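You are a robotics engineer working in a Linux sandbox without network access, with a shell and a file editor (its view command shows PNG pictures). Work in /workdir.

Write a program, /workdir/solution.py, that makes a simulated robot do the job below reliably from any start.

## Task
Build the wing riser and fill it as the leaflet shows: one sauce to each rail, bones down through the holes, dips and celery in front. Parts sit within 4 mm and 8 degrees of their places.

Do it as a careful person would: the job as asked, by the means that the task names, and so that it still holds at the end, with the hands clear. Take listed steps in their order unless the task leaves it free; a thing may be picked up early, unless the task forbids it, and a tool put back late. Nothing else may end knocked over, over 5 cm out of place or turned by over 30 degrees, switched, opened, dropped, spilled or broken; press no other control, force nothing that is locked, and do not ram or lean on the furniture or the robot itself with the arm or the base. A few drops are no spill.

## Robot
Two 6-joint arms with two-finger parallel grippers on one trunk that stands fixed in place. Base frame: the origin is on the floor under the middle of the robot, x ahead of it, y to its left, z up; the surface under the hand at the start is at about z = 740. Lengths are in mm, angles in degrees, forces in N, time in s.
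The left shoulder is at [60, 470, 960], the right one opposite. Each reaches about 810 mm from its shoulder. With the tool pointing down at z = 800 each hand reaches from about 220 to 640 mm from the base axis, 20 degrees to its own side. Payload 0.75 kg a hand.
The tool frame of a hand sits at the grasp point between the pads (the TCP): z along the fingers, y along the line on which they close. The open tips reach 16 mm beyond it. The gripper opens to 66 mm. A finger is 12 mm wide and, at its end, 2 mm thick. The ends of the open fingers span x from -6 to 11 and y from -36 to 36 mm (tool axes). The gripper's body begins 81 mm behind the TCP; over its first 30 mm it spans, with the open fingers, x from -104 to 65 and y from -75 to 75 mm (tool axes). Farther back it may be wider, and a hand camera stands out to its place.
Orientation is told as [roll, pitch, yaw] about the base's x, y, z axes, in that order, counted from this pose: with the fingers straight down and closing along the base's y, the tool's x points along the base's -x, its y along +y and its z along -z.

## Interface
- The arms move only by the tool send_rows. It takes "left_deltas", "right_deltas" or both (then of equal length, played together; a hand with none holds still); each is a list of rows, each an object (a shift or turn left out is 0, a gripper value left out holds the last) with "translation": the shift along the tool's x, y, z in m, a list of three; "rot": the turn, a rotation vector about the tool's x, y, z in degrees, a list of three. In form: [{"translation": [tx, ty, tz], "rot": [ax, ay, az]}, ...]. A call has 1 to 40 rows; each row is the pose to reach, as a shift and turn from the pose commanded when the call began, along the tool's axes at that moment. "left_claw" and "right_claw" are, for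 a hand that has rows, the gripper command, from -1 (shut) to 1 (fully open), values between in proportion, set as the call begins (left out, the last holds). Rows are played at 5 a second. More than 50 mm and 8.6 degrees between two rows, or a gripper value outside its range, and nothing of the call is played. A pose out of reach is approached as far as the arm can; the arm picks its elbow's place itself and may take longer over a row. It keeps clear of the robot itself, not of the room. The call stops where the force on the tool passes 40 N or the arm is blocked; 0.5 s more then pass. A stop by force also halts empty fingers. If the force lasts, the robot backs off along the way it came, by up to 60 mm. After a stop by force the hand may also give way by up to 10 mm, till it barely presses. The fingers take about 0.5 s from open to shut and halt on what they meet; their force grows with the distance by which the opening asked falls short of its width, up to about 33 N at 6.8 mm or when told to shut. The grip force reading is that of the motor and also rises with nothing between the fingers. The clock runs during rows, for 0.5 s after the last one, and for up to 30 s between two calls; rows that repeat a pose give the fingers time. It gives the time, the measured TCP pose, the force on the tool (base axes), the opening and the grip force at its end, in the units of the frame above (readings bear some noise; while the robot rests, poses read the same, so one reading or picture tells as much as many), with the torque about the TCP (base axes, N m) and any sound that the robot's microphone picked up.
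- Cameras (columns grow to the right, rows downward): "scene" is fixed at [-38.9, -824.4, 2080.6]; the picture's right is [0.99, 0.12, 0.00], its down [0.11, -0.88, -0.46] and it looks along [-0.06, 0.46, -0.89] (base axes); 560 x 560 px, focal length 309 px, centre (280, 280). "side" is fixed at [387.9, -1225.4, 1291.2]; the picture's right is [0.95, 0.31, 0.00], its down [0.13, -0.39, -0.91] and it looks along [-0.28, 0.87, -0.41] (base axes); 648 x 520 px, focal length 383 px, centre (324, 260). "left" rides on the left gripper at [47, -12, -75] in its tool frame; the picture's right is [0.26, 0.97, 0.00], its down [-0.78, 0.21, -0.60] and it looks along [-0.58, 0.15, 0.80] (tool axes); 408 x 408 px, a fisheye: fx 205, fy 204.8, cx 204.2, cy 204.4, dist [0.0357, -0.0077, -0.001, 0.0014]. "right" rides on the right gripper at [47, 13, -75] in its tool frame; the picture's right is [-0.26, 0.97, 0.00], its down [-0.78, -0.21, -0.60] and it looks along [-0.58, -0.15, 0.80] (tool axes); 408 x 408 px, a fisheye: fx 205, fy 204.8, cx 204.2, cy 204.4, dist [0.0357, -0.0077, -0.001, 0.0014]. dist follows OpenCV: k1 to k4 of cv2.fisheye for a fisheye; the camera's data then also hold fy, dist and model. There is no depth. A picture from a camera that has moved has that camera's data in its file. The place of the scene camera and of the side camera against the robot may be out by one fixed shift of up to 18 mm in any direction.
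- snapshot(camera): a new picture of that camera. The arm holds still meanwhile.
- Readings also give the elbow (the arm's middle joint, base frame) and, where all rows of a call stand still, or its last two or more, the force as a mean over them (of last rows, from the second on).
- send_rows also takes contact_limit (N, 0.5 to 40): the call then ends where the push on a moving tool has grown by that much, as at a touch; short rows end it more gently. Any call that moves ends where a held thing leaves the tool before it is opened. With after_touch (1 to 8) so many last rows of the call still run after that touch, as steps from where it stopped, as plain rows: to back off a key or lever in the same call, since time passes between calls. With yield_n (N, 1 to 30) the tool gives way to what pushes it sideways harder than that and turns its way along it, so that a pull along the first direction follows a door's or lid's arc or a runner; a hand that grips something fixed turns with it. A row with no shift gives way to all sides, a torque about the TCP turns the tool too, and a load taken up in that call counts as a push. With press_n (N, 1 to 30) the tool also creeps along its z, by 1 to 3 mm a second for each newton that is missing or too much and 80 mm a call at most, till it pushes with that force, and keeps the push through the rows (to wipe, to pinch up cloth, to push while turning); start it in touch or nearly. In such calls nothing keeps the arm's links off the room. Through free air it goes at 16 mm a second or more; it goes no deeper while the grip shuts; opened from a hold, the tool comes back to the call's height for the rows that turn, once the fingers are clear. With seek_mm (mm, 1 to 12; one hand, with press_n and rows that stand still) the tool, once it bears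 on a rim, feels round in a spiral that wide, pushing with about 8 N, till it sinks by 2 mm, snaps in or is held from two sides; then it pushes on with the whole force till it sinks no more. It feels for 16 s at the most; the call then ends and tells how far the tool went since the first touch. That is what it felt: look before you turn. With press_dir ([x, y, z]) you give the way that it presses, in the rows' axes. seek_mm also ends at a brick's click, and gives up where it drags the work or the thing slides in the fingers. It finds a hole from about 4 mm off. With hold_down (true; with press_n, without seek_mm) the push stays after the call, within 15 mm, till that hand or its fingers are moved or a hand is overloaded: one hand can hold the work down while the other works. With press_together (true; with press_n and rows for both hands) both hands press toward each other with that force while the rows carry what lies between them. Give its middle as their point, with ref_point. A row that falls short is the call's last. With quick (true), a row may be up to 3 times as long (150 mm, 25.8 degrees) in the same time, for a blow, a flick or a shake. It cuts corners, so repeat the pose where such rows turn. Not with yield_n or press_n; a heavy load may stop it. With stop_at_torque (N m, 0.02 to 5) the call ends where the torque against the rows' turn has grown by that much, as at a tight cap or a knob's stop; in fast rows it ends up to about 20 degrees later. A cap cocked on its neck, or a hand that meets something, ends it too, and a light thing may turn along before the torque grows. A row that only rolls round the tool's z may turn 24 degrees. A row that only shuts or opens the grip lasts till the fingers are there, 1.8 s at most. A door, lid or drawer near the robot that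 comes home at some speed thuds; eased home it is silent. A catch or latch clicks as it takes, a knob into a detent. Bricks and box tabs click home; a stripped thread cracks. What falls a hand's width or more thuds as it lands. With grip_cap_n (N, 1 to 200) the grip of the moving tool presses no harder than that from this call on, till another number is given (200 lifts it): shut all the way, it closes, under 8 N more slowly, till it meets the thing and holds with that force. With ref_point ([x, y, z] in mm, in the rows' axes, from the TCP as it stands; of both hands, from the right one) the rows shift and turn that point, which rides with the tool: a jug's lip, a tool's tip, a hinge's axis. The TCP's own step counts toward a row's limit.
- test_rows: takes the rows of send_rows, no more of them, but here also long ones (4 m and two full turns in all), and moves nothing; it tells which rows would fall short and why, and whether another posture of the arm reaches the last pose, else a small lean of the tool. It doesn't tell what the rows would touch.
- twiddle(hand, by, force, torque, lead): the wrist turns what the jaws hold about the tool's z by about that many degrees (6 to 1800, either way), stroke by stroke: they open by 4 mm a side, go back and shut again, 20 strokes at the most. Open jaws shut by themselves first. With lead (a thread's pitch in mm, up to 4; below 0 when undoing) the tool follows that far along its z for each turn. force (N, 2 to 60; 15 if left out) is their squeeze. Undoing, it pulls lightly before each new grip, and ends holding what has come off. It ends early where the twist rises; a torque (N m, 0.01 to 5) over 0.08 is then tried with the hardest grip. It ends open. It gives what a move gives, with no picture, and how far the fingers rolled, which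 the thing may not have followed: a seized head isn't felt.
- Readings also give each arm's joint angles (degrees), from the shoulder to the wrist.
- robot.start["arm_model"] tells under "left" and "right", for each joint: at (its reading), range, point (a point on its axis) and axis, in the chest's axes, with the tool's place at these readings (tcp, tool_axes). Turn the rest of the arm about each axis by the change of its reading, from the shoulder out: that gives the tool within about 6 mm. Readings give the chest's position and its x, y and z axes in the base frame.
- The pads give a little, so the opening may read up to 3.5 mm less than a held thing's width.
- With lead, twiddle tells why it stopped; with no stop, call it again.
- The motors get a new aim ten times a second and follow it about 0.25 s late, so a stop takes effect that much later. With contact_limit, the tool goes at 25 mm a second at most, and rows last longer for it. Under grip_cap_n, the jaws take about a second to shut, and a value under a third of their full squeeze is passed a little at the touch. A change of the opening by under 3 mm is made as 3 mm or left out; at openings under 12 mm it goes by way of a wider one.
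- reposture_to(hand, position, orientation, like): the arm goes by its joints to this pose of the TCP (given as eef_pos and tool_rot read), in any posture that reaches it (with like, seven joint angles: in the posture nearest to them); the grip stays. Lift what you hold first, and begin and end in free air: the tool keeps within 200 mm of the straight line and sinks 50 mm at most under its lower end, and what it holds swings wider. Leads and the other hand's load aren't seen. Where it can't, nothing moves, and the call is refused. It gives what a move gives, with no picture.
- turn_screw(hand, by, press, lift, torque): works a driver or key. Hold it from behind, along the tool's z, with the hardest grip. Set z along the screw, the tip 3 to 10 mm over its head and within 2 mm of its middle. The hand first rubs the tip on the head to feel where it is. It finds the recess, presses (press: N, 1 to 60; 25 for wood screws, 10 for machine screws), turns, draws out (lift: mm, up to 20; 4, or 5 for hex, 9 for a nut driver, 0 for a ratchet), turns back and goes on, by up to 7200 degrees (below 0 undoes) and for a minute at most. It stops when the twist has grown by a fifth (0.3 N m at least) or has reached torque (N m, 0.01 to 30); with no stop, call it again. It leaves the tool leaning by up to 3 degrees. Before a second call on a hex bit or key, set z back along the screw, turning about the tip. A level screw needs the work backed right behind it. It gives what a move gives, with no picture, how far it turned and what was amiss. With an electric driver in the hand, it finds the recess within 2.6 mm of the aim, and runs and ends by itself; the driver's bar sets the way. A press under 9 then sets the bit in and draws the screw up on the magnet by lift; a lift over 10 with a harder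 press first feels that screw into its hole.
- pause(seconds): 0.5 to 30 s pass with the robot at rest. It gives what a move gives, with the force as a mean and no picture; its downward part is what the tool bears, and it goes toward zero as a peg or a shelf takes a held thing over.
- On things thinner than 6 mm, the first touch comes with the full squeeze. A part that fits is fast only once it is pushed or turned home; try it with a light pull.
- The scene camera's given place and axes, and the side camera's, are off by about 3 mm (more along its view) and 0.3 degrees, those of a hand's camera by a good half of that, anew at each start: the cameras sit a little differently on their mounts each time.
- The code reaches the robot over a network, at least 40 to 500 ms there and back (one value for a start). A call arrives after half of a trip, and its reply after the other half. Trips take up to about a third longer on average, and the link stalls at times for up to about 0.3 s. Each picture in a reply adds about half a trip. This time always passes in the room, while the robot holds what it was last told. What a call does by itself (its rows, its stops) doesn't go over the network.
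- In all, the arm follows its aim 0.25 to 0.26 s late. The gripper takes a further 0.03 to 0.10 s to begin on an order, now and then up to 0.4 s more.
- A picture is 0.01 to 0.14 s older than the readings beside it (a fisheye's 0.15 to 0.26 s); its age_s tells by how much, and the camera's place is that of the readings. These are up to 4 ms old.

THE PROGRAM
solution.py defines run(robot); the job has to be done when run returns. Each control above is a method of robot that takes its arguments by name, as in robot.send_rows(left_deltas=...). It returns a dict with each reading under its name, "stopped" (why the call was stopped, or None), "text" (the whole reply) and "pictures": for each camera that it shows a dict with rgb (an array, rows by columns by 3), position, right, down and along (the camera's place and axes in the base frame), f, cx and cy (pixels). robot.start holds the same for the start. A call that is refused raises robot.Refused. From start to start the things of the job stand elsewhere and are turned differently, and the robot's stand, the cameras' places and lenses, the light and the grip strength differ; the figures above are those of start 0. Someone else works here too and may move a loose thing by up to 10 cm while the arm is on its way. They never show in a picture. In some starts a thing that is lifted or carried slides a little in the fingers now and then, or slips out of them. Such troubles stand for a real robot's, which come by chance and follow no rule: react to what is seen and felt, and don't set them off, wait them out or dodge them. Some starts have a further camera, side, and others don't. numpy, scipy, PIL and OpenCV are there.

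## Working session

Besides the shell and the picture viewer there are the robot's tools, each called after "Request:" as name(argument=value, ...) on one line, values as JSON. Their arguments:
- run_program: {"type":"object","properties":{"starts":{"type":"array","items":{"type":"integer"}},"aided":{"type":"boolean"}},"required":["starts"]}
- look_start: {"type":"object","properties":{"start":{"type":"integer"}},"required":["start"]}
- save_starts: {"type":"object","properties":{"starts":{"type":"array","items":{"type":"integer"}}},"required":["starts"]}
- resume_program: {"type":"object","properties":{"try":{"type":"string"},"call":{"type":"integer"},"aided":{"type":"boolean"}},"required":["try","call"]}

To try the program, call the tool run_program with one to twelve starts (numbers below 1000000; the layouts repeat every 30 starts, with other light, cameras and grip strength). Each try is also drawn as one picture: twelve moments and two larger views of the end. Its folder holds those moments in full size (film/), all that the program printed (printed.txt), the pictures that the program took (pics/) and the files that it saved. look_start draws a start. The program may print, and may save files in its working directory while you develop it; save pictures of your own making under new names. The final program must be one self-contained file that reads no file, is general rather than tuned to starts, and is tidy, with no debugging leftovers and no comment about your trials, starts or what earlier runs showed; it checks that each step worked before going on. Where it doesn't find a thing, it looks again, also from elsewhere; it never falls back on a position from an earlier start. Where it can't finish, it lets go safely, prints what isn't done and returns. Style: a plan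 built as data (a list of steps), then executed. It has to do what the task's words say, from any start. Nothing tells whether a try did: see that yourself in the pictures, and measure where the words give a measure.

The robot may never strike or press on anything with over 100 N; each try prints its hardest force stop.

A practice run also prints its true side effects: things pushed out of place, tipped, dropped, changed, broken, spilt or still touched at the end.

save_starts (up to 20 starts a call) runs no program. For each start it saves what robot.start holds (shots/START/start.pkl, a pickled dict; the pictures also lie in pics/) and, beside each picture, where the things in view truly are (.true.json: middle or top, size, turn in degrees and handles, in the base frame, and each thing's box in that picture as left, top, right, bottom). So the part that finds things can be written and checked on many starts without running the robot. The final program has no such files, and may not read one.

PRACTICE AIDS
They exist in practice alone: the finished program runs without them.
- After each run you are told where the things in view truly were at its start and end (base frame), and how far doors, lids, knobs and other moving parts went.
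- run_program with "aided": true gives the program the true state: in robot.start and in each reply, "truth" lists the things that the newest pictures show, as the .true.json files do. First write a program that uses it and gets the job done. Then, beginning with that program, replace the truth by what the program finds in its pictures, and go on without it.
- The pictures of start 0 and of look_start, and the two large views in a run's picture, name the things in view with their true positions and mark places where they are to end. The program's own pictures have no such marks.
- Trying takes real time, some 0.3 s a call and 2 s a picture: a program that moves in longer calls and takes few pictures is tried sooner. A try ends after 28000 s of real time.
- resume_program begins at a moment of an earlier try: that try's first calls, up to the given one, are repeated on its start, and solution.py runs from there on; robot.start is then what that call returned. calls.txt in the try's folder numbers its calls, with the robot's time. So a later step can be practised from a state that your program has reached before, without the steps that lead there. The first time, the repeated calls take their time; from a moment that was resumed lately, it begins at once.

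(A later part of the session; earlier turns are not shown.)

Request:
run_program(starts=[244,218,225,226,192,197,181,182,183,190,200,209], aided=true)

```text
start 244: the program ran to its end; ended at 2085 s after 1413 calls; force stops 0; side effects: none; picture: runs/031_start244/film.png
truly, at the start (base frame, mm): wing riser board middle [502.0, 3.0, 752.0], turned -179.0 degrees; drip pan middle [415.0, 268.0, 752.0], turned -90.0 degrees; stepped side middle [419.0, 427.0, 802.0], turned -90.0 degrees; stepped side middle [419.0, 383.0, 802.0], turned -90.0 degrees; wing rail middle [520.0, 315.0, 757.0], turned -90.0 degrees; buffalo chicken lollipop middle [506.0, -249.0, 760.0], turned -90.0 degrees; buffalo chicken lollipop middle [606.0, -308.0, 760.0], turned -90.0 degrees; buffalo chicken lollipop middle [405.0, -190.0, 760.0], turned -90.0 degrees; wing rail middle [576.0, 315.0, 757.0], turned -90.0 degrees; barbecue chicken lollipop middle [605.0, -188.0, 760.0], turned -90.0 degrees; barbecue chicken lollipop middle [406.0, -249.0, 760.0], turned -90.0 degrees; barbecue chicken lollipop middle [506.0, -309.0, 760.0], turned -90.0 degrees; wing rail middle [632.0, 315.0, 757.0], turned -90.0 degrees; lemon chicken lollipop middle [406.0, -309.0, 760.0], turned -90.0 degrees; lemon chicken lollipop middle [505.0, -189.0, 760.0], turned -90.0 degrees; lemon chicken lollipop middle [606.0, -248.0, 760.0], turned -90.0 degrees
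truly, at the end (base frame, mm): wing riser board middle [500.0, 3.0, 752.0], turned -179.0 degrees; drip pan middle [501.0, -37.0, 768.0], turned 1.0 degrees; stepped side middle [599.0, -37.0, 806.0], turned -179.0 degrees; stepped side middle [402.0, -39.0, 806.0], turned -179.0 degrees; wing rail middle [499.0, 7.0, 815.0], turned 1.0 degrees; buffalo chicken lollipop middle [500.0, 8.0, 817.0], turned -85.0 degrees; buffalo chicken lollipop middle [557.0, 8.0, 817.0], turned 111.0 degrees; buffalo chicken lollipop middle [441.0, 6.0, 817.0], turned -105.0 degrees; wing rail middle [501.0, -38.0, 835.0], turned 1.0 degrees; barbecue chicken lollipop middle [558.0, -38.0, 837.0], turned 119.0 degrees; barbecue chicken lollipop middle [443.0, -39.0, 837.0], turned -120.0 degrees; barbecue chicken lollipop middle [501.0, -39.0, 837.0], turned -74.0 degrees; wing rail middle [500.0, -84.0, 855.0], turned -179.0 degrees; lemon chicken lollipop middle [442.0, -85.0, 857.0], turned -130.0 degrees; lemon chicken lollipop middle [500.0, -84.0, 857.0], turned 108.0 degrees; lemon chicken lollipop middle [559.0, -82.0, 857.0], turned -9.0 degrees
The wing riser is built and filled.
c1413 p534 t2085 cpu377 []

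start 218: the program ran to its end; ended at 1971 s after 1166 calls; force stops 0; side effects: none; picture: runs/031_start218/film.png
truly, at the start (base frame, mm): wing riser board middle [503.0, 13.0, 752.0], turned -88.0 degrees; drip pan middle [415.0, 268.0, 752.0], turned -90.0 degrees; stepped side middle [419.0, 427.0, 802.0], turned -90.0 degrees; stepped side middle [419.0, 383.0, 802.0], turned -90.0 degrees; wing rail middle [520.0, 315.0, 757.0], turned -90.0 degrees; buffalo chicken lollipop middle [510.0, -243.0, 760.0], turned -91.0 degrees; buffalo chicken lollipop middle [609.0, -305.0, 760.0], turned -91.0 degrees; buffalo chicken lollipop middle [411.0, -182.0, 760.0], turned -91.0 degrees; wing rail middle [576.0, 315.0, 757.0], turned -90.0 degrees; barbecue chicken lollipop middle [611.0, -185.0, 760.0], turned -91.0 degrees; barbecue chicken lollipop middle [410.0, -241.0, 760.0], turned -91.0 degrees; barbecue chicken lollipop middle [509.0, -303.0, 760.0], turned -91.0 degrees; wing rail middle [632.0, 315.0, 757.0], turned -90.0 degrees; lemon chicken lollipop middle [409.0, -301.0, 760.0], turned -91.0 degrees; lemon chicken lollipop middle [511.0, -183.0, 760.0], turned -91.0 degrees; lemon chicken lollipop middle [610.0, -245.0, 760.0], turned -91.0 degrees
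truly, at the end (base frame, mm): wing riser board middle [504.0, 13.0, 752.0], turned -88.0 degrees; drip pan middle [543.0, 15.0, 768.0], turned 93.0 degrees; stepped side middle [540.0, 112.0, 806.0], turned -88.0 degrees; stepped side middle [547.0, -83.0, 806.0], turned -88.0 degrees; wing rail middle [497.0, 13.0, 815.0], turned 92.0 degrees; buffalo chicken lollipop middle [497.0, 11.0, 817.0], turned -87.0 degrees; buffalo chicken lollipop middle [494.0, 70.0, 817.0], turned -37.0 degrees; buffalo chicken lollipop middle [499.0, -45.0, 817.0], turned -86.0 degrees; wing rail middle [543.0, 14.0, 835.0], turned -88.0 degrees; barbecue chicken lollipop middle [541.0, 71.0, 837.0], turned 140.0 degrees; barbecue chicken lollipop middle [545.0, -44.0, 837.0], turned -87.0 degrees; barbecue chicken lollipop middle [543.0, 14.0, 837.0], turned -86.0 degrees; wing rail middle [590.0, 16.0, 855.0], turned -88.0 degrees; lemon chicken lollipop middle [592.0, -42.0, 857.0], turned -88.0 degrees; lemon chicken lollipop middle [590.0, 17.0, 857.0], turned -157.0 degrees; lemon chicken lollipop middle [589.0, 72.0, 857.0], turned -20.0 degrees
The wing riser is built and filled.
c1166 p424 t1970 cpu253 ['1:the side is not where it was', '1:the side is not where it was', '5:the left arm was stopped: stopped in row 4 (left hand): the held thing', '6:the right arm was stopped: stopped in row 5 (right hand): the held thi']

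start 225: the program ran to its end; ended at 2057 s after 1300 calls; force stops 0; side effects: none; picture: runs/031_start225/film.png
truly, at the start (base frame, mm): wing riser board middle [522.0, 117.0, 752.0], turned -89.0 degrees; drip pan middle [472.0, 367.0, 752.0], turned -89.0 degrees; stepped side middle [474.0, 526.0, 802.0], turned -89.0 degrees; stepped side middle [475.0, 482.0, 802.0], turned -89.0 degrees; wing rail middle [577.0, 415.0, 757.0], turned -89.0 degrees; buffalo chicken lollipop middle [557.0, -141.0, 760.0], turned -89.0 degrees; buffalo chicken lollipop middle [658.0, -199.0, 760.0], turned -89.0 degrees; buffalo chicken lollipop middle [456.0, -83.0, 760.0], turned -89.0 degrees; wing rail middle [632.0, 416.0, 757.0], turned -89.0 degrees; barbecue chicken lollipop middle [656.0, -79.0, 760.0], turned -89.0 degrees; barbecue chicken lollipop middle [457.0, -143.0, 760.0], turned -89.0 degrees; barbecue chicken lollipop middle [558.0, -201.0, 760.0], turned -89.0 degrees; wing rail middle [688.0, 416.0, 757.0], turned -89.0 degrees; lemon chicken lollipop middle [458.0, -203.0, 760.0], turned -89.0 degrees; lemon chicken lollipop middle [556.0, -81.0, 760.0], turned -89.0 degrees; lemon chicken lollipop middle [657.0, -139.0, 760.0], turned -89.0 degrees
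truly, at the end (base frame, mm): wing riser board middle [523.0, 117.0, 752.0], turned -89.0 degrees; drip pan middle [563.0, 117.0, 768.0], turned 91.0 degrees; stepped side middle [565.0, 20.0, 806.0], turned -89.0 degrees; stepped side middle [561.0, 216.0, 806.0], turned -89.0 degrees; wing rail middle [518.0, 118.0, 815.0], turned -89.0 degrees; buffalo chicken lollipop middle [519.0, 117.0, 817.0], turned -23.0 degrees; buffalo chicken lollipop middle [516.0, 175.0, 817.0], turned 179.0 degrees; buffalo chicken lollipop middle [520.0, 60.0, 817.0], turned -75.0 degrees; wing rail middle [564.0, 119.0, 835.0], turned -89.0 degrees; barbecue chicken lollipop middle [565.0, 180.0, 839.0], turned 8.0 degrees; barbecue chicken lollipop middle [565.0, 62.0, 837.0], turned -71.0 degrees; barbecue chicken lollipop middle [564.0, 119.0, 837.0], turned 140.0 degrees; wing rail middle [610.0, 119.0, 855.0], turned -89.0 degrees; lemon chicken lollipop middle [612.0, 61.0, 857.0], turned -57.0 degrees; lemon chicken lollipop middle [610.0, 119.0, 857.0], turned 121.0 degrees; lemon chicken lollipop middle [609.0, 177.0, 857.0], turned 106.0 degrees
The wing riser is built and filled.
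c1300 p478 t2057 cpu310 []

start 226: the program ran to its end; ended at 2252 s after 1684 calls; force stops 1, the hardest at 42 N; side effects: none; picture: runs/031_start226/film.png
truly, at the start (base frame, mm): wing riser board middle [532.0, 116.0, 752.0], turned -90.0 degrees; drip pan middle [468.0, 370.0, 752.0], turned -91.0 degrees; stepped side middle [475.0, 529.0, 802.0], turned -91.0 degrees; stepped side middle [474.0, 485.0, 802.0], turned -91.0 degrees; wing rail middle [574.0, 415.0, 757.0], turned -91.0 degrees; buffalo chicken lollipop middle [550.0, -149.0, 760.0], turned -94.0 degrees; buffalo chicken lollipop middle [646.0, -216.0, 760.0], turned -94.0 degrees; buffalo chicken lollipop middle [454.0, -83.0, 760.0], turned -94.0 degrees; wing rail middle [630.0, 414.0, 757.0], turned -91.0 degrees; barbecue chicken lollipop middle [654.0, -96.0, 760.0], turned -94.0 degrees; barbecue chicken lollipop middle [450.0, -142.0, 760.0], turned -94.0 degrees; barbecue chicken lollipop middle [546.0, -209.0, 760.0], turned -94.0 degrees; wing rail middle [686.0, 413.0, 757.0], turned -91.0 degrees; lemon chicken lollipop middle [446.0, -202.0, 760.0], turned -94.0 degrees; lemon chicken lollipop middle [554.0, -89.0, 760.0], turned -94.0 degrees; lemon chicken lollipop middle [650.0, -156.0, 760.0], turned -94.0 degrees
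truly, at the end (base frame, mm): wing riser board middle [532.0, 116.0, 752.0], turned -90.0 degrees; drip pan middle [572.0, 116.0, 768.0], turned 90.0 degrees; stepped side middle [571.0, 18.0, 806.0], turned -90.0 degrees; stepped side middle [572.0, 214.0, 806.0], turned -90.0 degrees; wing rail middle [526.0, 115.0, 815.0], turned -90.0 degrees; buffalo chicken lollipop middle [526.0, 115.0, 817.0], turned 163.0 degrees; buffalo chicken lollipop middle [526.0, 173.0, 817.0], turned 3.0 degrees; buffalo chicken lollipop middle [526.0, 59.0, 817.0], turned -73.0 degrees; wing rail middle [572.0, 116.0, 835.0], turned -90.0 degrees; barbecue chicken lollipop middle [573.0, 174.0, 837.0], turned 16.0 degrees; barbecue chicken lollipop middle [572.0, 58.0, 837.0], turned -59.0 degrees; barbecue chicken lollipop middle [572.0, 116.0, 837.0], turned -21.0 degrees; wing rail middle [617.0, 115.0, 855.0], turned -90.0 degrees; lemon chicken lollipop middle [617.0, 56.0, 857.0], turned -99.0 degrees; lemon chicken lollipop middle [616.0, 116.0, 857.0], turned 158.0 degrees; lemon chicken lollipop middle [618.0, 175.0, 857.0], turned 137.0 degrees
The wing riser is built and filled.
c1684 p596 t2252 cpu431 ["5:the left hand can't reach [624. 162. 887.]", "6:the right hand can't reach [623.  62. 930.]", "6:the yellow lollipop can't be lined up", "6:the yellow lollipop doesn't go into its place", '18:no hand can bring the celery to its place', '18:the celery is not where it was', '18:the right arm was stopped: stopped in row 5 (right hand): the held thi', '18:the right arm was stopped: stopped in row 1 (right hand): the force on']

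start 192: the program ran to its end; ended at 1947 s after 1181 calls; force stops 0; side effects: none; picture: runs/031_start192/film.png
truly, at the start (base frame, mm): wing riser board middle [558.0, 57.0, 752.0], turned -92.0 degrees; drip pan middle [465.0, 328.0, 752.0], turned -93.0 degrees; stepped side middle [477.0, 486.0, 802.0], turned -93.0 degrees; stepped side middle [475.0, 442.0, 802.0], turned -93.0 degrees; wing rail middle [572.0, 369.0, 757.0], turned -93.0 degrees; buffalo chicken lollipop middle [545.0, -217.0, 760.0], turned -89.0 degrees; buffalo chicken lollipop middle [646.0, -275.0, 760.0], turned -89.0 degrees; buffalo chicken lollipop middle [443.0, -160.0, 760.0], turned -89.0 degrees; wing rail middle [628.0, 367.0, 757.0], turned -93.0 degrees; barbecue chicken lollipop middle [643.0, -155.0, 760.0], turned -89.0 degrees; barbecue chicken lollipop middle [445.0, -219.0, 760.0], turned -89.0 degrees; barbecue chicken lollipop middle [546.0, -277.0, 760.0], turned -89.0 degrees; wing rail middle [684.0, 364.0, 757.0], turned -93.0 degrees; lemon chicken lollipop middle [446.0, -279.0, 760.0], turned -89.0 degrees; lemon chicken lollipop middle [543.0, -157.0, 760.0], turned -89.0 degrees; lemon chicken lollipop middle [645.0, -214.0, 760.0], turned -89.0 degrees
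truly, at the end (base frame, mm): wing riser board middle [558.0, 57.0, 752.0], turned -92.0 degrees; drip pan middle [598.0, 55.0, 768.0], turned 88.0 degrees; stepped side middle [602.0, 154.0, 806.0], turned -92.0 degrees; stepped side middle [595.0, -42.0, 806.0], turned -92.0 degrees; wing rail middle [553.0, 57.0, 815.0], turned -92.0 degrees; buffalo chicken lollipop middle [553.0, 56.0, 817.0], turned -44.0 degrees; buffalo chicken lollipop middle [556.0, 115.0, 817.0], turned 137.0 degrees; buffalo chicken lollipop middle [551.0, -1.0, 817.0], turned -84.0 degrees; wing rail middle [645.0, 53.0, 855.0], turned -92.0 degrees; barbecue chicken lollipop middle [602.0, 114.0, 837.0], turned 139.0 degrees; barbecue chicken lollipop middle [598.0, -2.0, 837.0], turned -73.0 degrees; barbecue chicken lollipop middle [600.0, 56.0, 837.0], turned -8.0 degrees; wing rail middle [599.0, 56.0, 835.0], turned -92.0 degrees; lemon chicken lollipop middle [642.0, -3.0, 857.0], turned -36.0 degrees; lemon chicken lollipop middle [647.0, 54.0, 857.0], turned 123.0 degrees; lemon chicken lollipop middle [646.0, 111.0, 857.0], turned 176.0 degrees
The wing riser is built and filled.
c1181 p438 t1947 cpu270 []

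start 197: the program ran to its end; ended at 1743 s after 1293 calls; force stops 0; side effects: none; picture: runs/031_start197/film.png
truly, at the start (base frame, mm): wing riser board middle [554.0, 55.0, 752.0], turned -88.0 degrees; drip pan middle [465.0, 318.0, 752.0], turned -90.0 degrees; stepped side middle [469.0, 477.0, 802.0], turned -90.0 degrees; stepped side middle [469.0, 433.0, 802.0], turned -90.0 degrees; wing rail middle [570.0, 365.0, 757.0], turned -90.0 degrees; buffalo chicken lollipop middle [541.0, -195.0, 760.0], turned -90.0 degrees; buffalo chicken lollipop middle [642.0, -254.0, 760.0], turned -90.0 degrees; buffalo chicken lollipop middle [441.0, -136.0, 760.0], turned -90.0 degrees; wing rail middle [626.0, 365.0, 757.0], turned -90.0 degrees; barbecue chicken lollipop middle [641.0, -134.0, 760.0], turned -90.0 degrees; barbecue chicken lollipop middle [441.0, -195.0, 760.0], turned -90.0 degrees; barbecue chicken lollipop middle [542.0, -255.0, 760.0], turned -90.0 degrees; wing rail middle [682.0, 365.0, 757.0], turned -90.0 degrees; lemon chicken lollipop middle [442.0, -255.0, 760.0], turned -90.0 degrees; lemon chicken lollipop middle [541.0, -135.0, 760.0], turned -90.0 degrees; lemon chicken lollipop middle [641.0, -194.0, 760.0], turned -90.0 degrees
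truly, at the end (base frame, mm): wing riser board middle [556.0, 56.0, 752.0], turned -88.0 degrees; drip pan middle [597.0, 59.0, 768.0], turned 92.0 degrees; stepped side middle [592.0, 156.0, 806.0], turned -88.0 degrees; stepped side middle [600.0, -40.0, 806.0], turned -88.0 degrees; wing rail middle [550.0, 56.0, 815.0], turned -88.0 degrees; buffalo chicken lollipop middle [550.0, 58.0, 817.0], turned -73.0 degrees; buffalo chicken lollipop middle [548.0, 114.0, 817.0], turned -33.0 degrees; buffalo chicken lollipop middle [552.0, -3.0, 817.0], turned -87.0 degrees; wing rail middle [643.0, 59.0, 855.0], turned -88.0 degrees; barbecue chicken lollipop middle [594.0, 115.0, 837.0], turned 2.0 degrees; barbecue chicken lollipop middle [598.0, 0.0, 837.0], turned -77.0 degrees; barbecue chicken lollipop middle [598.0, 59.0, 837.0], turned -5.0 degrees; wing rail middle [596.0, 57.0, 835.0], turned -88.0 degrees; lemon chicken lollipop middle [644.0, 2.0, 857.0], turned -35.0 degrees; lemon chicken lollipop middle [642.0, 59.0, 857.0], turned 159.0 degrees; lemon chicken lollipop middle [641.0, 117.0, 857.0], turned 167.0 degrees
The wing riser is built and filled.
c1293 p471 t1743 cpu290 ['0:the left arm was stopped: stopped in row 9 (left hand): the held thing', "10:the left hand can't reach [590.  57. 928.]", "10:the right hand can't reach [535. -22. 942.]", "10:the right hand can't reach [485.  72. 973.]", '10:the brown lollipop has swung in the fingers', '15:the pale cup has swung in the fingers']

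start 181: the program ran to its end; ended at 1511 s after 1177 calls; force stops 0; side effects: none; picture: runs/031_start181/film.png
truly, at the start (base frame, mm): wing riser board middle [508.0, -35.0, 752.0], turned -89.0 degrees; drip pan middle [419.0, 222.0, 752.0], turned -90.0 degrees; stepped side middle [425.0, 381.0, 802.0], turned -90.0 degrees; stepped side middle [424.0, 337.0, 802.0], turned -90.0 degrees; wing rail middle [525.0, 268.0, 757.0], turned -90.0 degrees; buffalo chicken lollipop middle [508.0, -312.0, 760.0], turned -95.0 degrees; buffalo chicken lollipop middle [602.0, -380.0, 760.0], turned -95.0 degrees; buffalo chicken lollipop middle [414.0, -243.0, 760.0], turned -95.0 degrees; wing rail middle [581.0, 268.0, 757.0], turned -90.0 degrees; barbecue chicken lollipop middle [613.0, -261.0, 760.0], turned -95.0 degrees; barbecue chicken lollipop middle [408.0, -303.0, 760.0], turned -95.0 degrees; barbecue chicken lollipop middle [503.0, -371.0, 760.0], turned -95.0 degrees; wing rail middle [637.0, 267.0, 757.0], turned -90.0 degrees; lemon chicken lollipop middle [403.0, -362.0, 760.0], turned -95.0 degrees; lemon chicken lollipop middle [513.0, -252.0, 760.0], turned -95.0 degrees; lemon chicken lollipop middle [608.0, -320.0, 760.0], turned -95.0 degrees
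truly, at the end (base frame, mm): wing riser board middle [507.0, -34.0, 752.0], turned -89.0 degrees; drip pan middle [546.0, -34.0, 768.0], turned 91.0 degrees; stepped side middle [546.0, 65.0, 806.0], turned -89.0 degrees; stepped side middle [548.0, -131.0, 806.0], turned -89.0 degrees; wing rail middle [501.0, -34.0, 815.0], turned -89.0 degrees; buffalo chicken lollipop middle [501.0, -33.0, 817.0], turned -82.0 degrees; buffalo chicken lollipop middle [498.0, 24.0, 817.0], turned -42.0 degrees; buffalo chicken lollipop middle [503.0, -92.0, 817.0], turned -91.0 degrees; wing rail middle [548.0, -34.0, 835.0], turned -89.0 degrees; barbecue chicken lollipop middle [547.0, 24.0, 837.0], turned 142.0 degrees; barbecue chicken lollipop middle [551.0, -91.0, 837.0], turned -89.0 degrees; barbecue chicken lollipop middle [548.0, -34.0, 837.0], turned -89.0 degrees; wing rail middle [593.0, -32.0, 855.0], turned -89.0 degrees; lemon chicken lollipop middle [594.0, -90.0, 857.0], turned -88.0 degrees; lemon chicken lollipop middle [593.0, -33.0, 857.0], turned -94.0 degrees; lemon chicken lollipop middle [592.0, 26.0, 857.0], turned -55.0 degrees
The wing riser is built and filled.
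c1177 p457 t1511 cpu242 ['15:the pale cup is not where it was']

start 182: the program ran to its end; ended at 1576 s after 1121 calls; force stops 0; side effects: none; picture: runs/031_start182/film.png
truly, at the start (base frame, mm): wing riser board middle [502.0, 53.0, 752.0], turned -91.0 degrees; drip pan middle [415.0, 318.0, 752.0], turned -90.0 degrees; stepped side middle [419.0, 477.0, 802.0], turned -90.0 degrees; stepped side middle [419.0, 433.0, 802.0], turned -90.0 degrees; wing rail middle [520.0, 365.0, 757.0], turned -90.0 degrees; buffalo chicken lollipop middle [496.0, -206.0, 760.0], turned -92.0 degrees; buffalo chicken lollipop middle [594.0, -269.0, 760.0], turned -92.0 degrees; buffalo chicken lollipop middle [398.0, -143.0, 760.0], turned -92.0 degrees; wing rail middle [576.0, 365.0, 757.0], turned -90.0 degrees; barbecue chicken lollipop middle [598.0, -149.0, 760.0], turned -92.0 degrees; barbecue chicken lollipop middle [396.0, -202.0, 760.0], turned -92.0 degrees; barbecue chicken lollipop middle [494.0, -265.0, 760.0], turned -92.0 degrees; wing rail middle [632.0, 365.0, 757.0], turned -90.0 degrees; lemon chicken lollipop middle [394.0, -262.0, 760.0], turned -92.0 degrees; lemon chicken lollipop middle [498.0, -145.0, 760.0], turned -92.0 degrees; lemon chicken lollipop middle [596.0, -209.0, 760.0], turned -92.0 degrees
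truly, at the end (base frame, mm): wing riser board middle [502.0, 53.0, 752.0], turned -91.0 degrees; drip pan middle [542.0, 53.0, 768.0], turned 89.0 degrees; stepped side middle [543.0, 151.0, 806.0], turned -91.0 degrees; stepped side middle [541.0, -45.0, 806.0], turned -91.0 degrees; wing rail middle [496.0, 53.0, 815.0], turned 89.0 degrees; buffalo chicken lollipop middle [495.0, 52.0, 817.0], turned -81.0 degrees; buffalo chicken lollipop middle [497.0, 111.0, 817.0], turned -7.0 degrees; buffalo chicken lollipop middle [495.0, -5.0, 817.0], turned -90.0 degrees; wing rail middle [542.0, 52.0, 835.0], turned -91.0 degrees; barbecue chicken lollipop middle [543.0, 110.0, 837.0], turned 132.0 degrees; barbecue chicken lollipop middle [541.0, -6.0, 837.0], turned -90.0 degrees; barbecue chicken lollipop middle [542.0, 52.0, 837.0], turned -79.0 degrees; wing rail middle [589.0, 52.0, 855.0], turned -91.0 degrees; lemon chicken lollipop middle [589.0, -6.0, 857.0], turned -76.0 degrees; lemon chicken lollipop middle [589.0, 52.0, 857.0], turned 133.0 degrees; lemon chicken lollipop middle [591.0, 110.0, 857.0], turned -59.0 degrees
The wing riser is built and filled.
c1121 p414 t1576 cpu242 []

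start 183: the program ran to its end; ended at 1787 s after 1212 calls; force stops 0; side effects: none; picture: runs/031_start183/film.png
truly, at the start (base frame, mm): wing riser board middle [516.0, -4.0, 752.0], turned -90.0 degrees; drip pan middle [415.0, 268.0, 752.0], turned -90.0 degrees; stepped side middle [419.0, 427.0, 802.0], turned -90.0 degrees; stepped side middle [419.0, 383.0, 802.0], turned -90.0 degrees; wing rail middle [520.0, 315.0, 757.0], turned -90.0 degrees; buffalo chicken lollipop middle [505.0, -251.0, 760.0], turned -91.0 degrees; buffalo chicken lollipop middle [603.0, -313.0, 760.0], turned -91.0 degrees; buffalo chicken lollipop middle [406.0, -189.0, 760.0], turned -91.0 degrees; wing rail middle [576.0, 315.0, 757.0], turned -90.0 degrees; barbecue chicken lollipop middle [606.0, -193.0, 760.0], turned -91.0 degrees; barbecue chicken lollipop middle [404.0, -248.0, 760.0], turned -91.0 degrees; barbecue chicken lollipop middle [503.0, -311.0, 760.0], turned -91.0 degrees; wing rail middle [632.0, 315.0, 757.0], turned -90.0 degrees; lemon chicken lollipop middle [403.0, -308.0, 760.0], turned -91.0 degrees; lemon chicken lollipop middle [506.0, -191.0, 760.0], turned -91.0 degrees; lemon chicken lollipop middle [604.0, -253.0, 760.0], turned -91.0 degrees
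truly, at the end (base frame, mm): wing riser board middle [517.0, -4.0, 752.0], turned -90.0 degrees; drip pan middle [557.0, -5.0, 768.0], turned 90.0 degrees; stepped side middle [556.0, -102.0, 806.0], turned -90.0 degrees; stepped side middle [558.0, 94.0, 806.0], turned -90.0 degrees; wing rail middle [512.0, -4.0, 815.0], turned 89.0 degrees; buffalo chicken lollipop middle [512.0, -4.0, 817.0], turned -89.0 degrees; buffalo chicken lollipop middle [512.0, 54.0, 817.0], turned -33.0 degrees; buffalo chicken lollipop middle [511.0, -62.0, 817.0], turned -96.0 degrees; wing rail middle [557.0, -5.0, 835.0], turned -91.0 degrees; barbecue chicken lollipop middle [558.0, 54.0, 837.0], turned -11.0 degrees; barbecue chicken lollipop middle [557.0, -62.0, 837.0], turned -89.0 degrees; barbecue chicken lollipop middle [557.0, -5.0, 837.0], turned -89.0 degrees; wing rail middle [604.0, -5.0, 855.0], turned -91.0 degrees; lemon chicken lollipop middle [603.0, -63.0, 857.0], turned -90.0 degrees; lemon chicken lollipop middle [603.0, -4.0, 857.0], turned -87.0 degrees; lemon chicken lollipop middle [603.0, 53.0, 857.0], turned 170.0 degrees
The wing riser is built and filled.
c1212 p470 t1787 cpu249 ["2:the side can't be lined up"]

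start 190: the program ran to its end; ended at 1851 s after 1070 calls; force stops 0; side effects: none; picture: runs/031_start190/film.png
truly, at the start (base frame, mm): wing riser board middle [512.0, 10.0, 752.0], turned -90.0 degrees; drip pan middle [415.0, 268.0, 752.0], turned -90.0 degrees; stepped side middle [419.0, 427.0, 802.0], turned -90.0 degrees; stepped side middle [419.0, 383.0, 802.0], turned -90.0 degrees; wing rail middle [520.0, 315.0, 757.0], turned -90.0 degrees; buffalo chicken lollipop middle [492.0, -238.0, 760.0], turned -90.0 degrees; buffalo chicken lollipop middle [592.0, -299.0, 760.0], turned -90.0 degrees; buffalo chicken lollipop middle [393.0, -178.0, 760.0], turned -90.0 degrees; wing rail middle [576.0, 315.0, 757.0], turned -90.0 degrees; barbecue chicken lollipop middle [593.0, -179.0, 760.0], turned -90.0 degrees; barbecue chicken lollipop middle [392.0, -237.0, 760.0], turned -90.0 degrees; barbecue chicken lollipop middle [492.0, -298.0, 760.0], turned -90.0 degrees; wing rail middle [632.0, 315.0, 757.0], turned -90.0 degrees; lemon chicken lollipop middle [392.0, -297.0, 760.0], turned -90.0 degrees; lemon chicken lollipop middle [493.0, -178.0, 760.0], turned -90.0 degrees; lemon chicken lollipop middle [592.0, -239.0, 760.0], turned -90.0 degrees
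truly, at the end (base frame, mm): wing riser board middle [512.0, 10.0, 752.0], turned -90.0 degrees; drip pan middle [552.0, 9.0, 768.0], turned 90.0 degrees; stepped side middle [552.0, 108.0, 806.0], turned -90.0 degrees; stepped side middle [552.0, -88.0, 806.0], turned -90.0 degrees; wing rail middle [507.0, 10.0, 815.0], turned -90.0 degrees; buffalo chicken lollipop middle [507.0, 10.0, 817.0], turned -87.0 degrees; buffalo chicken lollipop middle [508.0, 68.0, 817.0], turned 174.0 degrees; buffalo chicken lollipop middle [507.0, -48.0, 817.0], turned -89.0 degrees; wing rail middle [553.0, 10.0, 835.0], turned -90.0 degrees; barbecue chicken lollipop middle [554.0, 68.0, 837.0], turned -2.0 degrees; barbecue chicken lollipop middle [554.0, -48.0, 837.0], turned -91.0 degrees; barbecue chicken lollipop middle [553.0, 10.0, 837.0], turned -78.0 degrees; wing rail middle [598.0, 10.0, 855.0], turned -90.0 degrees; lemon chicken lollipop middle [599.0, -48.0, 857.0], turned -89.0 degrees; lemon chicken lollipop middle [597.0, 12.0, 857.0], turned -79.0 degrees; lemon chicken lollipop middle [598.0, 68.0, 857.0], turned -11.0 degrees
The wing riser is built and filled.
c1070 p392 t1851 cpu232 []

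start 200: the program ran to its end; ended at 1638 s after 1101 calls; force stops 0; side effects: none; picture: runs/031_start200/film.png
truly, at the start (base frame, mm): wing riser board middle [492.0, -11.0, 752.0], turned -93.0 degrees; drip pan middle [415.0, 268.0, 752.0], turned -90.0 degrees; stepped side middle [419.0, 427.0, 802.0], turned -90.0 degrees; stepped side middle [419.0, 383.0, 802.0], turned -90.0 degrees; wing rail middle [520.0, 315.0, 757.0], turned -90.0 degrees; buffalo chicken lollipop middle [497.0, -283.0, 760.0], turned -89.0 degrees; buffalo chicken lollipop middle [598.0, -341.0, 760.0], turned -89.0 degrees; buffalo chicken lollipop middle [397.0, -224.0, 760.0], turned -89.0 degrees; wing rail middle [576.0, 315.0, 757.0], turned -90.0 degrees; barbecue chicken lollipop middle [596.0, -221.0, 760.0], turned -89.0 degrees; barbecue chicken lollipop middle [397.0, -284.0, 760.0], turned -89.0 degrees; barbecue chicken lollipop middle [498.0, -342.0, 760.0], turned -89.0 degrees; wing rail middle [632.0, 315.0, 757.0], turned -90.0 degrees; lemon chicken lollipop middle [398.0, -344.0, 760.0], turned -89.0 degrees; lemon chicken lollipop middle [496.0, -223.0, 760.0], turned -89.0 degrees; lemon chicken lollipop middle [597.0, -281.0, 760.0], turned -89.0 degrees
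truly, at the end (base frame, mm): wing riser board middle [492.0, -11.0, 752.0], turned -93.0 degrees; drip pan middle [532.0, -13.0, 768.0], turned 88.0 degrees; stepped side middle [527.0, -111.0, 806.0], turned -93.0 degrees; stepped side middle [536.0, 85.0, 806.0], turned -92.0 degrees; wing rail middle [485.0, -11.0, 815.0], turned 87.0 degrees; buffalo chicken lollipop middle [485.0, -11.0, 817.0], turned -91.0 degrees; buffalo chicken lollipop middle [487.0, 47.0, 817.0], turned -50.0 degrees; buffalo chicken lollipop middle [481.0, -70.0, 817.0], turned -91.0 degrees; wing rail middle [532.0, -13.0, 835.0], turned -93.0 degrees; barbecue chicken lollipop middle [536.0, 45.0, 837.0], turned -11.0 degrees; barbecue chicken lollipop middle [529.0, -71.0, 837.0], turned -91.0 degrees; barbecue chicken lollipop middle [532.0, -13.0, 837.0], turned -92.0 degrees; wing rail middle [579.0, -14.0, 855.0], turned -93.0 degrees; lemon chicken lollipop middle [576.0, -72.0, 857.0], turned -92.0 degrees; lemon chicken lollipop middle [579.0, -14.0, 857.0], turned -92.0 degrees; lemon chicken lollipop middle [582.0, 44.0, 857.0], turned -61.0 degrees
The wing riser is built and filled.
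c1101 p420 t1638 cpu232 []

start 209: the program ran to its end; ended at 1200 s after 753 calls; force stops 0; side effects: none; picture: runs/031_start209/film.png
truly, at the start (base frame, mm): wing riser board middle [547.0, 54.0, 752.0], turned -88.0 degrees; drip pan middle [465.0, 318.0, 752.0], turned -90.0 degrees; stepped side middle [469.0, 477.0, 802.0], turned -90.0 degrees; stepped side middle [469.0, 433.0, 802.0], turned -90.0 degrees; wing rail middle [570.0, 365.0, 757.0], turned -90.0 degrees; buffalo chicken lollipop middle [548.0, -208.0, 760.0], turned -88.0 degrees; buffalo chicken lollipop middle [650.0, -265.0, 760.0], turned -88.0 degrees; buffalo chicken lollipop middle [446.0, -151.0, 760.0], turned -88.0 degrees; wing rail middle [626.0, 365.0, 757.0], turned -90.0 degrees; barbecue chicken lollipop middle [646.0, -145.0, 760.0], turned -88.0 degrees; barbecue chicken lollipop middle [448.0, -211.0, 760.0], turned -88.0 degrees; barbecue chicken lollipop middle [550.0, -268.0, 760.0], turned -88.0 degrees; wing rail middle [682.0, 365.0, 757.0], turned -90.0 degrees; lemon chicken lollipop middle [450.0, -271.0, 760.0], turned -88.0 degrees; lemon chicken lollipop middle [546.0, -148.0, 760.0], turned -88.0 degrees; lemon chicken lollipop middle [648.0, -205.0, 760.0], turned -88.0 degrees
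truly, at the end (base frame, mm): wing riser board middle [550.0, 55.0, 752.0], turned -89.0 degrees; drip pan middle [591.0, 55.0, 768.0], turned 91.0 degrees; stepped side middle [592.0, -42.0, 806.0], turned -89.0 degrees; stepped side middle [589.0, 154.0, 806.0], turned 91.0 degrees; wing rail middle [572.0, 365.0, 757.0], turned 90.0 degrees; buffalo chicken lollipop middle [548.0, -208.0, 760.0], turned -88.0 degrees; buffalo chicken lollipop middle [650.0, -265.0, 760.0], turned -88.0 degrees; buffalo chicken lollipop middle [446.0, -151.0, 760.0], turned -88.0 degrees; wing rail middle [629.0, 365.0, 757.0], turned -92.0 degrees; barbecue chicken lollipop middle [646.0, -145.0, 760.0], turned -88.0 degrees; barbecue chicken lollipop middle [448.0, -211.0, 760.0], turned -88.0 degrees; barbecue chicken lollipop middle [550.0, -268.0, 760.0], turned -88.0 degrees; wing rail middle [682.0, 365.0, 757.0], turned -90.0 degrees; lemon chicken lollipop middle [450.0, -271.0, 760.0], turned -88.0 degrees; lemon chicken lollipop middle [546.0, -148.0, 760.0], turned -88.0 degrees; lemon chicken lollipop middle [648.0, -205.0, 760.0], turned -88.0 degrees
Stopped: the rail touches something over its place.
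Not done: rail, rail, rail, yellow lollipop, yellow lollipop, yellow lollipop, brown lollipop, brown lollipop, brown lollipop, red lollipop, red lollipop, red lollipop, pale cup, red cup, green cup, celery, celery.
c753 p232 t1200 cpu163 ['3:the rail touches something over its place', "3:the right hand can't reach [542.   8. 845.]", "3:the right hand can't reach [540.  25. 847.]", "3:the right hand can't reach [537.  27. 851.]", '3:the rail touches something over its place', "3:the right hand can't reach [540.  22. 850.]", '3:the rail touches something over its place']
```

```bash
cd /workdir; cut -c1-190 runs/031_start209/log.txt | head -90
```

```text
  #0 c49 p13 t60 searched 14s  missing 14
  #1 c66 p18 t90 searched 9s  missing []
  trays {'rail': [-1.5, 633.2, 354.3], 'lollipop': [-0.3, 566.0, -216.8]}
#2 c68 p18 t102 cpu29 STEP 0 pan None
  c68 p18 t102 pick l cost 1.2 lean 30 at [-62.5   7.7  21.4] w3.0
    c78 p21 t115 took w2.4 f33.7 local [ 0.  -0.1  0.  -0.7  0.   0.8]
  #3 c81 p22 t117 put l cost 0.0 tilt 0
    c91 p26 t135 over w off [-0.   0.3 11.4] rot [-0.1  0.1 -0.1] w2.4 F[0. 0. 1.]
    c94 p28 t138 DOWN w off [ 0.5 -0.6 -0.1] rot [-0.5  0.1 -0.2] w2.4 F[-1.  1.  2.]
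    c99 p30 t142 caught up pan
    c101 p30 t148 free off [ 2.2 -0.1 -1.4] rot [-1.  -0.6 -1. ] w19.3 F[ 5. -4. -2.]
#4 c101 p30 t148 cpu34 STEP 1 side None
  c101 p30 t148 pick l cost 2.8 lean 24 at [38.4  0.  87.1] w9.0
    c111 p33 t161 took w8.1 f33.2 local [-0.  -0.  -0.   0.   0.   1.9]
  #5 c114 p34 t163 over cost 2.7 at [-15.7   0.   63.5]
    c128 p38 t185 took w7.9 f33.2 local [ 0.  -0.2  0.   0.6 -0.   0.8]
    c128 p38 t185 let go at w7.9 [477.1 -42.2 927.7] F[-0.8, 0.3, 1.2]
  #6 c136 p40 t196 put r cost 0.2 tilt 0
    c144 p42 t214 hold seen 1 of 2
    c147 p44 t218 over w off [-0.4 -1.8 17.2] rot [-0.4  0.1 -0.2] w7.9 F[-2. -4.  1.]
    c150 p46 t221 over w off [ 0.1 -0.9 15.2] rot [ 0.  -0.1 -0.2] w7.9 F[-3. -4.  2.]
    c153 p48 t225 over w off [-0.5  0.3 15.1] rot [-0.5 -0.  -0.3] w7.9 F[-2. -3.  0.]
    c156 p50 t228 DOWN w off [ 0.4  2.2 12.6] rot [-0.2 -0.1  0.1] w8.1 F[-2. -2.  2.]
  STOP 157 stopped in row 2 (right hand): it sank and bears again, or is held from two sides; the commanded pose is now the measured one
    c160 p52 t240 hold seen 0 of 2
    c160 p52 t240 FELT w off [-0.4 -0.4  0.9] rot [ 2.2 -0.4  1.9] w8.2 F[ 1.  2. -1.]
    c162 p54 t240 hold seen 1 of 2
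    c169 p56 t256 free off [-0.6 -0.8  0.2] rot [ 0.  -0.1 -0.6] w25.2 F[ 1.  2. -2.]
#7 c169 p56 t256 cpu45 STEP 2 side None
  c169 p56 t256 pick l cost 0.0 lean 22 at [ 7.6  0.  67.1] w9.0
    c182 p59 t273 took w8.1 f33.5 local [-0.   0.4  0.  -0.   0.   1. ]
    c185 p60 t275 hold seen 0 of 1
  #8 c185 p60 t275 put l cost 0.0 tilt 0
    c194 p62 t295 hold seen 1 of 2
    c197 p64 t300 over w off [ 0.1  1.  17.4] rot [ 0.3  0.1 -0.1] w7.9 F[0. 0. 1.]
    c200 p66 t306 hold seen 1 of 2
    c200 p66 t306 over w off [ 0.2  0.9 17.7] rot [-0.  -0.3  0.1] w7.9 F[0. 1. 1.]
    c203 p68 t312 hold seen 1 of 2
    c203 p68 t312 over w off [ 0.3  0.5 17.4] rot [ 0.1 -0.2  0. ] w7.9 F[ 1. -0.  1.]
    c206 p70 t316 hold seen 1 of 2
    c206 p70 t316 DOWN w off [-1.9 -1.5 11.8] rot [-0.1  1.   0.1] w8.1 F[-7.  3.  7.]
  STOP 207 stopped in row 2 (left hand): it sank and bears again, or is held from two sides; the commanded pose is now the measured one
    c210 p72 t329 hold seen 0 of 2
    c210 p72 t329 FELT w off [-2.3 -0.8  2.2] rot [-1.1  1.5  0.2] w8.1 F[ 4. -2.  2.]
    c212 p74 t329 hold seen 0 of 2
    c219 p78 t341 hold seen 1 of 2
    c219 p78 t341 over w off [-2.6  0.3 16.3] rot [0.2 0.8 0.4] w7.9 F[0. 0. 1.]
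    c222 p80 t347 over w off [ 0.1  0.5 14.3] rot [ 0.4  0.  -0.1] w7.9 F[-2.  1.  0.]
    c225 p82 t351 hold seen 1 of 2
    c225 p82 t351 DOWN w off [-1.7 -2.4 13.4] rot [0.2 1.7 0.2] w8.1 F[-3.  1.  9.]
  STOP 226 stopped in row 2 (left hand): it sank and bears again, or is held from two sides; the commanded pose is now the measured one
    c229 p84 t361 hold seen 0 of 2
    c229 p84 t361 FELT w off [-3.5 -1.4  3. ] rot [-0.3  2.5  0.5] w8.1 F[-2.  2.  1.]
    c231 p86 t361 hold seen 0 of 2
    c235 p88 t368 hold seen 1 of 2
    c238 p90 t373 hold seen 1 of 2
    c238 p90 t373 over w off [ 0.1 -2.  19.4] rot [-0.2 -0.7 -0.1] w7.9 F[-2.  2.  1.]
    c241 p92 t378 hold seen 1 of 2
    c241 p92 t378 over w off [-0.8 -2.8 15.7] rot [-0.7  0.1 -0.2] w7.9 F[0. 0. 1.]
    c244 p94 t384 over w off [ 1.7  1.4 15.9] rot [ 0.5 -1.1 -0.4] w7.9 F[ 2. -1.  2.]
    c247 p96 t390 over w off [-1.3 -0.7 16.6] rot [ 0.3  1.  -0.2] w7.9 F[ 0. -0.  1.]
    c250 p98 t396 over w off [ 1.2  0.9 15.9] rot [ 0.2 -0.7  0.1] w7.9 F[ 1. -0.  1.]
    c253 p100 t401 hold seen 1 of 2
    c253 p100 t401 over w off [-1.8 -1.4 15.3] rot [-0.5  1.3  0.2] w7.9 F[-0.  0.  2.]
    c256 p102 t407 over w off [ 2.3  1.5 16.2] rot [ 0.3 -1.  -0.1] w7.9 F[ 2. -0.  2.]
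    c259 p104 t412 hold seen 1 of 2
    c259 p104 t412 over w off [-1.4 -1.4 16.2] rot [-0.1  1.6  0.1] w7.9 F[ 1. -1.  0.]
    c262 p106 t416 hold seen 0 of 2
    c262 p106 t416 DOWN w off [-4.4 -1.1  6.4] rot [-0.   0.6  0.2] w8.1 F[ 2. -1.  1.]
  TEXT 263 send_rows the left tool went since the first touch: [-5.3, 1.5, -0.9]
    c266 p108 t438 hold seen 0 of 2
    c266 p108 t438 FELT w off [-2.3 -0.6  1. ] rot [-0.2  0.4  0.3] w8.1 F[-1.  1.  0.]
    c268 p110 t438 hold seen 0 of 2
    c276 p112 t456 free off [0.2 0.7 0.7] rot [0.1 0.4 0. ] w25.1 F[ 4. -2. -0.]
#9 c276 p112 t456 cpu100 STEP 3 rail None
  c276 p112 t456 pick l cost 0.1 lean 30 at [-0.  -4.  11.9] w36.0
    c289 p115 t472 took w35.2 f33.5 local [ 0.   0.2 -0.   0.6 -0.  -0.2]
  #10 c292 p116 t474 put l cost 0.0 tilt 0
    c303 p120 t495 caught up side
    c303 p120 t495 over w off [-1.8  0.2 23.6] rot [-10.9   0.1   0.1] w35.1 F[-3.  2.  1.]
    c306 p122 t500 caught up side
    c306 p122 t500 over w off [ 2.   0.4 27.7] rot [-7.3  0.   0.9] w35.1 F[-3.  3.  5.]
  #11 c307 p122 t504 TROUBLE the rail touches something over its place
    c314 p124 t516 over w off [-0.5 -8.7 39.5] rot [-0.4  1.3 -0.1] w35.1 F[-5.  2. 16.]
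#12 c316 p124 t522 cpu105 STEP 3 rail None
  #13 c316 p124 t522 over cost 3.5 at [ 1.7 40.6 11.4]
    c330 p128 t542 took w35.9 f33.1 local [0.  0.  0.  0.9 0.  0.7]
    c330 p128 t542 let go at w35.1 [490.8  26.3 929.7] F[3.1, -1.8, -2.2]
  #14 c337 p130 t552 put r cost 0.0 tilt 0
    c347 p134 t564 over w off [ 3.8  0.2 37.6] rot [-10.4   5.2   0.7] w35.7 F[-1. -2.  5.]
```

```bash
cd /workdir; cat dev/dv.py; cat dev/load.py; cat src/e_kinds.py
```

```text
# dv.py RUN idx... : overlays from dump.pkl ; no idx: list
from load import *
import functools
@functools.lru_cache(None)
def shp(k,c): return board_shape() if k=='board' else KINDS[k].shape(*([c] if c else []))
def pic_of(d):
    f,c,dist=d['lens']; return Picture(dict(rgb=cv2.imdecode(d['jpg'],1),f=f[0],fy=f[1],cx=c[0],cy=c[1],dist=dist),d['grey'],d['mount'],d['width'])
def getrun(r): return pickle.load(open(sorted(glob.glob(f'/workdir/runs/{r}/dump.pkl'))[-1],'rb'))
def line(i,d): return '%d c%d %s '%(i,d['call'],d['hand'][0])+' '.join('%s%s(%d %.2f %.2f %.0f)'%('' if r[2] else '!',r[1].replace(' lollipop','L').replace(' ',''),*r[3:7]) for r in d['res'])
if __name__=='__main__':
    D=getrun(sys.argv[1]); a=sys.argv[2:]
    if a and ':' in a[0]:
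        lo,hi=a[0].split(':')
        for i in range(len(D))[int(lo or 0):int(hi or 9999)]: print(line(i,D[i]))
    else:
        ims=[]; s=1.25 if len(a)>2 else 2
        for i in map(int,a):
            d=D[i]; print(line(i,d)); p=pic_of(d); im=overlay(p,[(shp(k,c),M) for k,c,M in d['things']],s)[::-1,::-1].copy(); cv2.putText(im,str(i),(3,14),0,.5,(255,255,0),1); ims.append(im)
        save(tile(ims,min(3,len(ims))))
import glob,os,pickle,sys
_src=''.join(open(f).read() for f in sorted(glob.glob('/workdir/src/[a-z]_*.py')))
open('/tmp/_all.py','w').write(_src)
exec(compile(_src,'/tmp/_all.py','exec'))
np.set_printoptions(precision=2,suppress=True,linewidth=170)
def save(im,f='/tmp/v.png'): cv2.imwrite(f,np.ascontiguousarray(im[...,::-1]))
def tile(ims,c):
    ims=list(ims)+[ims[0]*0]*(-len(ims)%c); return np.vstack([np.hstack(ims[i:i+c]) for i in range(0,len(ims),c)])
def read_tool(r,h): return pose(r[h+'_eef_pos'],Rotation.from_euler('xyz',r[h+'_tool_rot'],degrees=True).as_matrix()@FINGERS_DOWN)
def read_q(r,h): return solve(h,read_tool(r,h))
def cam_pose(p):
    U,_,V=np.linalg.svd(np.c_[p['right'],p['down'],p['along']]); return pose(p['position'],U@V)
def things(r):
    t=r['truth']; return t['things'] if isinstance(t,dict) else t
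def overlay(pic,bodies,s=2,color=(0,255,0),im=None):
    if im is None:
        im=cv2.resize(pic.rgb,None,fx=s,fy=s,interpolation=cv2.INTER_CUBIC)
        c,_=cv2.findContours(cv2.resize(pic.clear,None,fx=s,fy=s).astype(np.uint8),cv2.RETR_LIST,cv2.CHAIN_APPROX_NONE); cv2.drawContours(im,c,-1,(0,120,255),1)
    for i,(sh,M) in enumerate(bodies):
        o=Outline(pic,sh,M,bodies[:i]+bodies[i+1:],np.eye(6)*.01)
        if o.count>=6:
            for u in o.pixels: cv2.circle(im,tuple(np.round(((u+.5)*s-.5)*16).astype(int).tolist()),10 if s>1.5 else 4,color,-1,cv2.LINE_AA,4)
    return im
def new_world(st):
    return World({h:inverse(read_tool(st,h))@cam_pose(st['pictures'][h]) for h in SIDE},{h:read_q(st,h) for h in SIDE})
def greys(st): return {h:grey_point(st['pictures'][h]['rgb']) for h in SIDE}

def make_shape(k,c): return board_shape() if k=='board' else KINDS[k].shape(*([c] if c else []))
def restore(run,i=-1):
    S=pickle.load(open(sorted(glob.glob(f'/workdir/runs/{run}/states.pkl'))[-1],'rb'))[i]
    W=World(S['mounts'],S['joints']); W.errors=S['errors']; W.widths=S['widths']
    for k,c,p,l,st in S['things']: t=W.add(k,make_shape(k,c),c); t.local=l; t.step=Step(*st) if st else None
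    for t,(k,c,p,l,st) in zip(W.things,S['things']): t.parent=W.things[p] if isinstance(p,int) else p
    for t,e in zip(W.things,S.get('extra',[])): t.views,t.grip,t.origin=e; t.grip=Grip(*t.grip[:4]) if isinstance(t.grip,tuple) else None
    W.covariance=S['cov']
    for t,st in zip(W.things,S.get('states',[])): t.states=st
    job=Job.__new__(Job); job.world=W; job.back=S['back']; job.floor=TABLE; job.fixtures=list(zip([s for k in FIXTURES for s,_ in FIXTURES[k]],S.get('fixtures',[]))); job.board=[t for t in W.things if t.kind=='board'][0]; job.missing=[]; job.trays={}; job.front=S.get('front',300); job.todo=[Step(*s) for s in S['todo']]
    for k,c,st,h,o in S.get('missing',[]): t=Thing(k,make_shape(k,c),st,c); t.hunches=h; t.origin=o; job.missing.append(t)
    for t,m in zip(W.things,S.get('misses',[])): t.misses=m
    for t,m in zip(W.things,S.get('found',[])): t.found=m
    return job

def _add(W,k,sh,c=None): t=W.create(k,sh,c); W.things.append(t); return t
World.add=_add
# ---------------------------------------------------------------- how each kind of part is handled

Grip = namedtuple("Grip", "pose width opening cost")


def grips(point, closing, width, gap, leans, cost=0.0, touch=(0, 0, 6), lean_cost=0.3):
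    """Grips that close along one line and lean about it; `touch` is where the point lies in the tool's frame."""
    down = unit(np.cross(closing, np.cross(closing, Z)))
    for lean, flip in itertools.product(leans, (1, -1)):
        tool = frame(rot(closing * lean) @ down, flip * closing, point) @ pose(-np.array(touch))
        yield Grip(tool, width, min(width + 2 * gap, OPEN), cost + lean_cost * (lean / 60) ** 2)


def pan_grips():
    for touch, extra in ((13.5 * Z, 0), (15.5 * Z, 0.8)):
        for along in (-30, -15, 0, 15, 30):
            yield from grips((-62.5, along, 8), X, 3, 8, range(-60, 61, 10), cost=extra + (along / 40) ** 2, touch=touch)
        yield from grips((0, -82.5, 8), Y, 3, 8, range(-60, 61, 10), cost=extra + 1, touch=touch)


def side_grips():
    """By its faces, or across its top step if it lies flat."""
    spots = [(x, STEP_TOPS[int((x + 69) // STEP_RUN)] - 20) for x in (-54, -36, -10, 10, 36, 54)]
    for x, z in spots + [(-50, 25), (50, 30), (50, 55)]:
        yield from grips((x, 0, z), Y, 9, 8, range(-180, 180, 12), cost=((x - 8) / 90) ** 2, lean_cost=0.05)
    for leans in (range(50, 131, 10), range(-130, -49, 10)):
        yield from grips((STEP_RUN, 0, 92), X, STEP_RUN, 5, leans, cost=4, touch=(3.5, 0, 13.5), lean_cost=0)


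def rail_grips():
    """By its edges, more lightly if it lies on a flat top, or aslant from a lower edge to an upper one, which reaches farther."""
    for y in range(-75, 76, 15):
        yield from grips((0, y, 5), X, 36, 5, range(-72, 73, 6), cost=(y / 80) ** 2, touch=8 * Z)
    for y in range(-60, 61, 30):
        yield from grips((0, y, 5), X, 36, 5, range(-40, 41, 10), cost=1.5 + (y / 80) ** 2, touch=(3.5, 0, 13.5))
    for y, (slant, extra) in itertools.product(range(-45, 46, 15), ((15, 1), (21, 2.5))):
        yield from grips((0, y, 5), rot(Y * slant) @ X, 37.3, 4.5, range(-48, 49, 6), cost=extra + (y / 80) ** 2, touch=(3.5, 0, 12))


def lollipop_grips():
    """By the meat, or aslant across it, which reaches farther; on the thin bone the first touch would be too hard."""
    yield from grips((0, 0, 0), Y, 2 * MEAT_RADIUS, 6, range(30, 131, 6), lean_cost=0)
    for slant, extra in ((-24, 3), (-12, 1.2), (12, 1.2), (24, 3)):
        yield from grips((0, 0, 0), rot(X * slant) @ Y, 2 * MEAT_RADIUS, 6, range(112, 141, 7), cost=extra, lean_cost=0, touch=8 * Z)


def cup_grips():
    yield from grips((0, 0, 24), Y, 48.8, 6, range(0, 71, 7), touch=4 * Z, lean_cost=1.5)


def celery_grips():
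    """By its sides, more lightly if it lies in a pocket."""
    for x in (-25, -18, -9, 0, 9, 18, 25):
        yield from grips((x, 0, 7), Y, 18, 5, range(-96, 97, 4), cost=(x / 35) ** 2, touch=12 * Z)
    for x in (-18, 0, 18):
        yield from grips((x, 0, 8), Y, 18, 5, range(-40, 41, 10), cost=3 + (x / 35) ** 2, touch=(3.5, 0, 15))


# turns: how many turns about z leave it the same; squeeze: grip force; lift: how far it rises to come free;
# feet: its points that enter its place first; entry: how far over its place it is lined up; play: how closely;
# drop: how far over its place it is let go, where the fingers would catch; tilts: turns from which it settles there by itself.
Kind = namedtuple("Kind", "shape grips turns squeeze lift feet entry play drop tilts", defaults=[0, ()])
KINDS = {
    "pan": Kind(pan_shape, list(pan_grips()), 2, 40, 30, [(x, y, 0) for x, y in rectangle(60, 80)], 10, 1.1),
    "side": Kind(side_shape, list(side_grips()), 1, 40, 25, [(x, 0, 0) for x in (-66, -25, 25, 66)], GROOVE_DEPTH + 4, 0.7),
    "rail": Kind(rail_shape, list(rail_grips()), 2, 40, 25, [(0, y, 0) for y in (-98, -50, 50, 98)], PEG_HEIGHT + 4, 1.2,
                 tilts=[Y * a for a in (-6, -3, 3, 6)]),
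    "lollipop": Kind(lollipop_shape, list(lollipop_grips()), 36, 4.5, 35, [(0, 0, -BONE_END)], BONE_END - MEAT_SEAT + 5, 1.3),
    "cup": Kind(cup_shape, list(cup_grips()), 36, 10, 25, [(x, y, 0) for x, y in rectangle(15, 15)], POCKET_DEPTH + 5, 1.1),
    "celery": Kind(celery_shape, list(celery_grips()), 2, 6, 25, [(x, 0, 0) for x in (-30, 30)], POCKET_DEPTH + 4, 1.2,
                   drop=POCKET_DEPTH + 4, tilts=[X * a for a in (-18, -12, -6, 6, 12, 18)]),
}
FOOD = ("lollipop", "cup", "celery")


def symmetries(kind):
    count = KINDS[kind].turns
    return np.array([pose(turn=Z * 360 * k / count) for k in range(count)])


def is_held(grip, opening):
    """Whether the fingers stand as far apart as they do with the part between them."""
    return max(grip.width - 6.5, 0.7) < opening < grip.width + 4.5


def lift_of(thing):
    """How far a part has to rise to come free: of the tray, or of the board if it has been put there."""
    kind = KINDS[thing.kind]
    return kind.lift if thing.origin is None else max(kind.lift, kind.entry + 5)


def held_grip(thing):
    return thing.grip._replace(pose=inverse(thing.local), cost=0)
```

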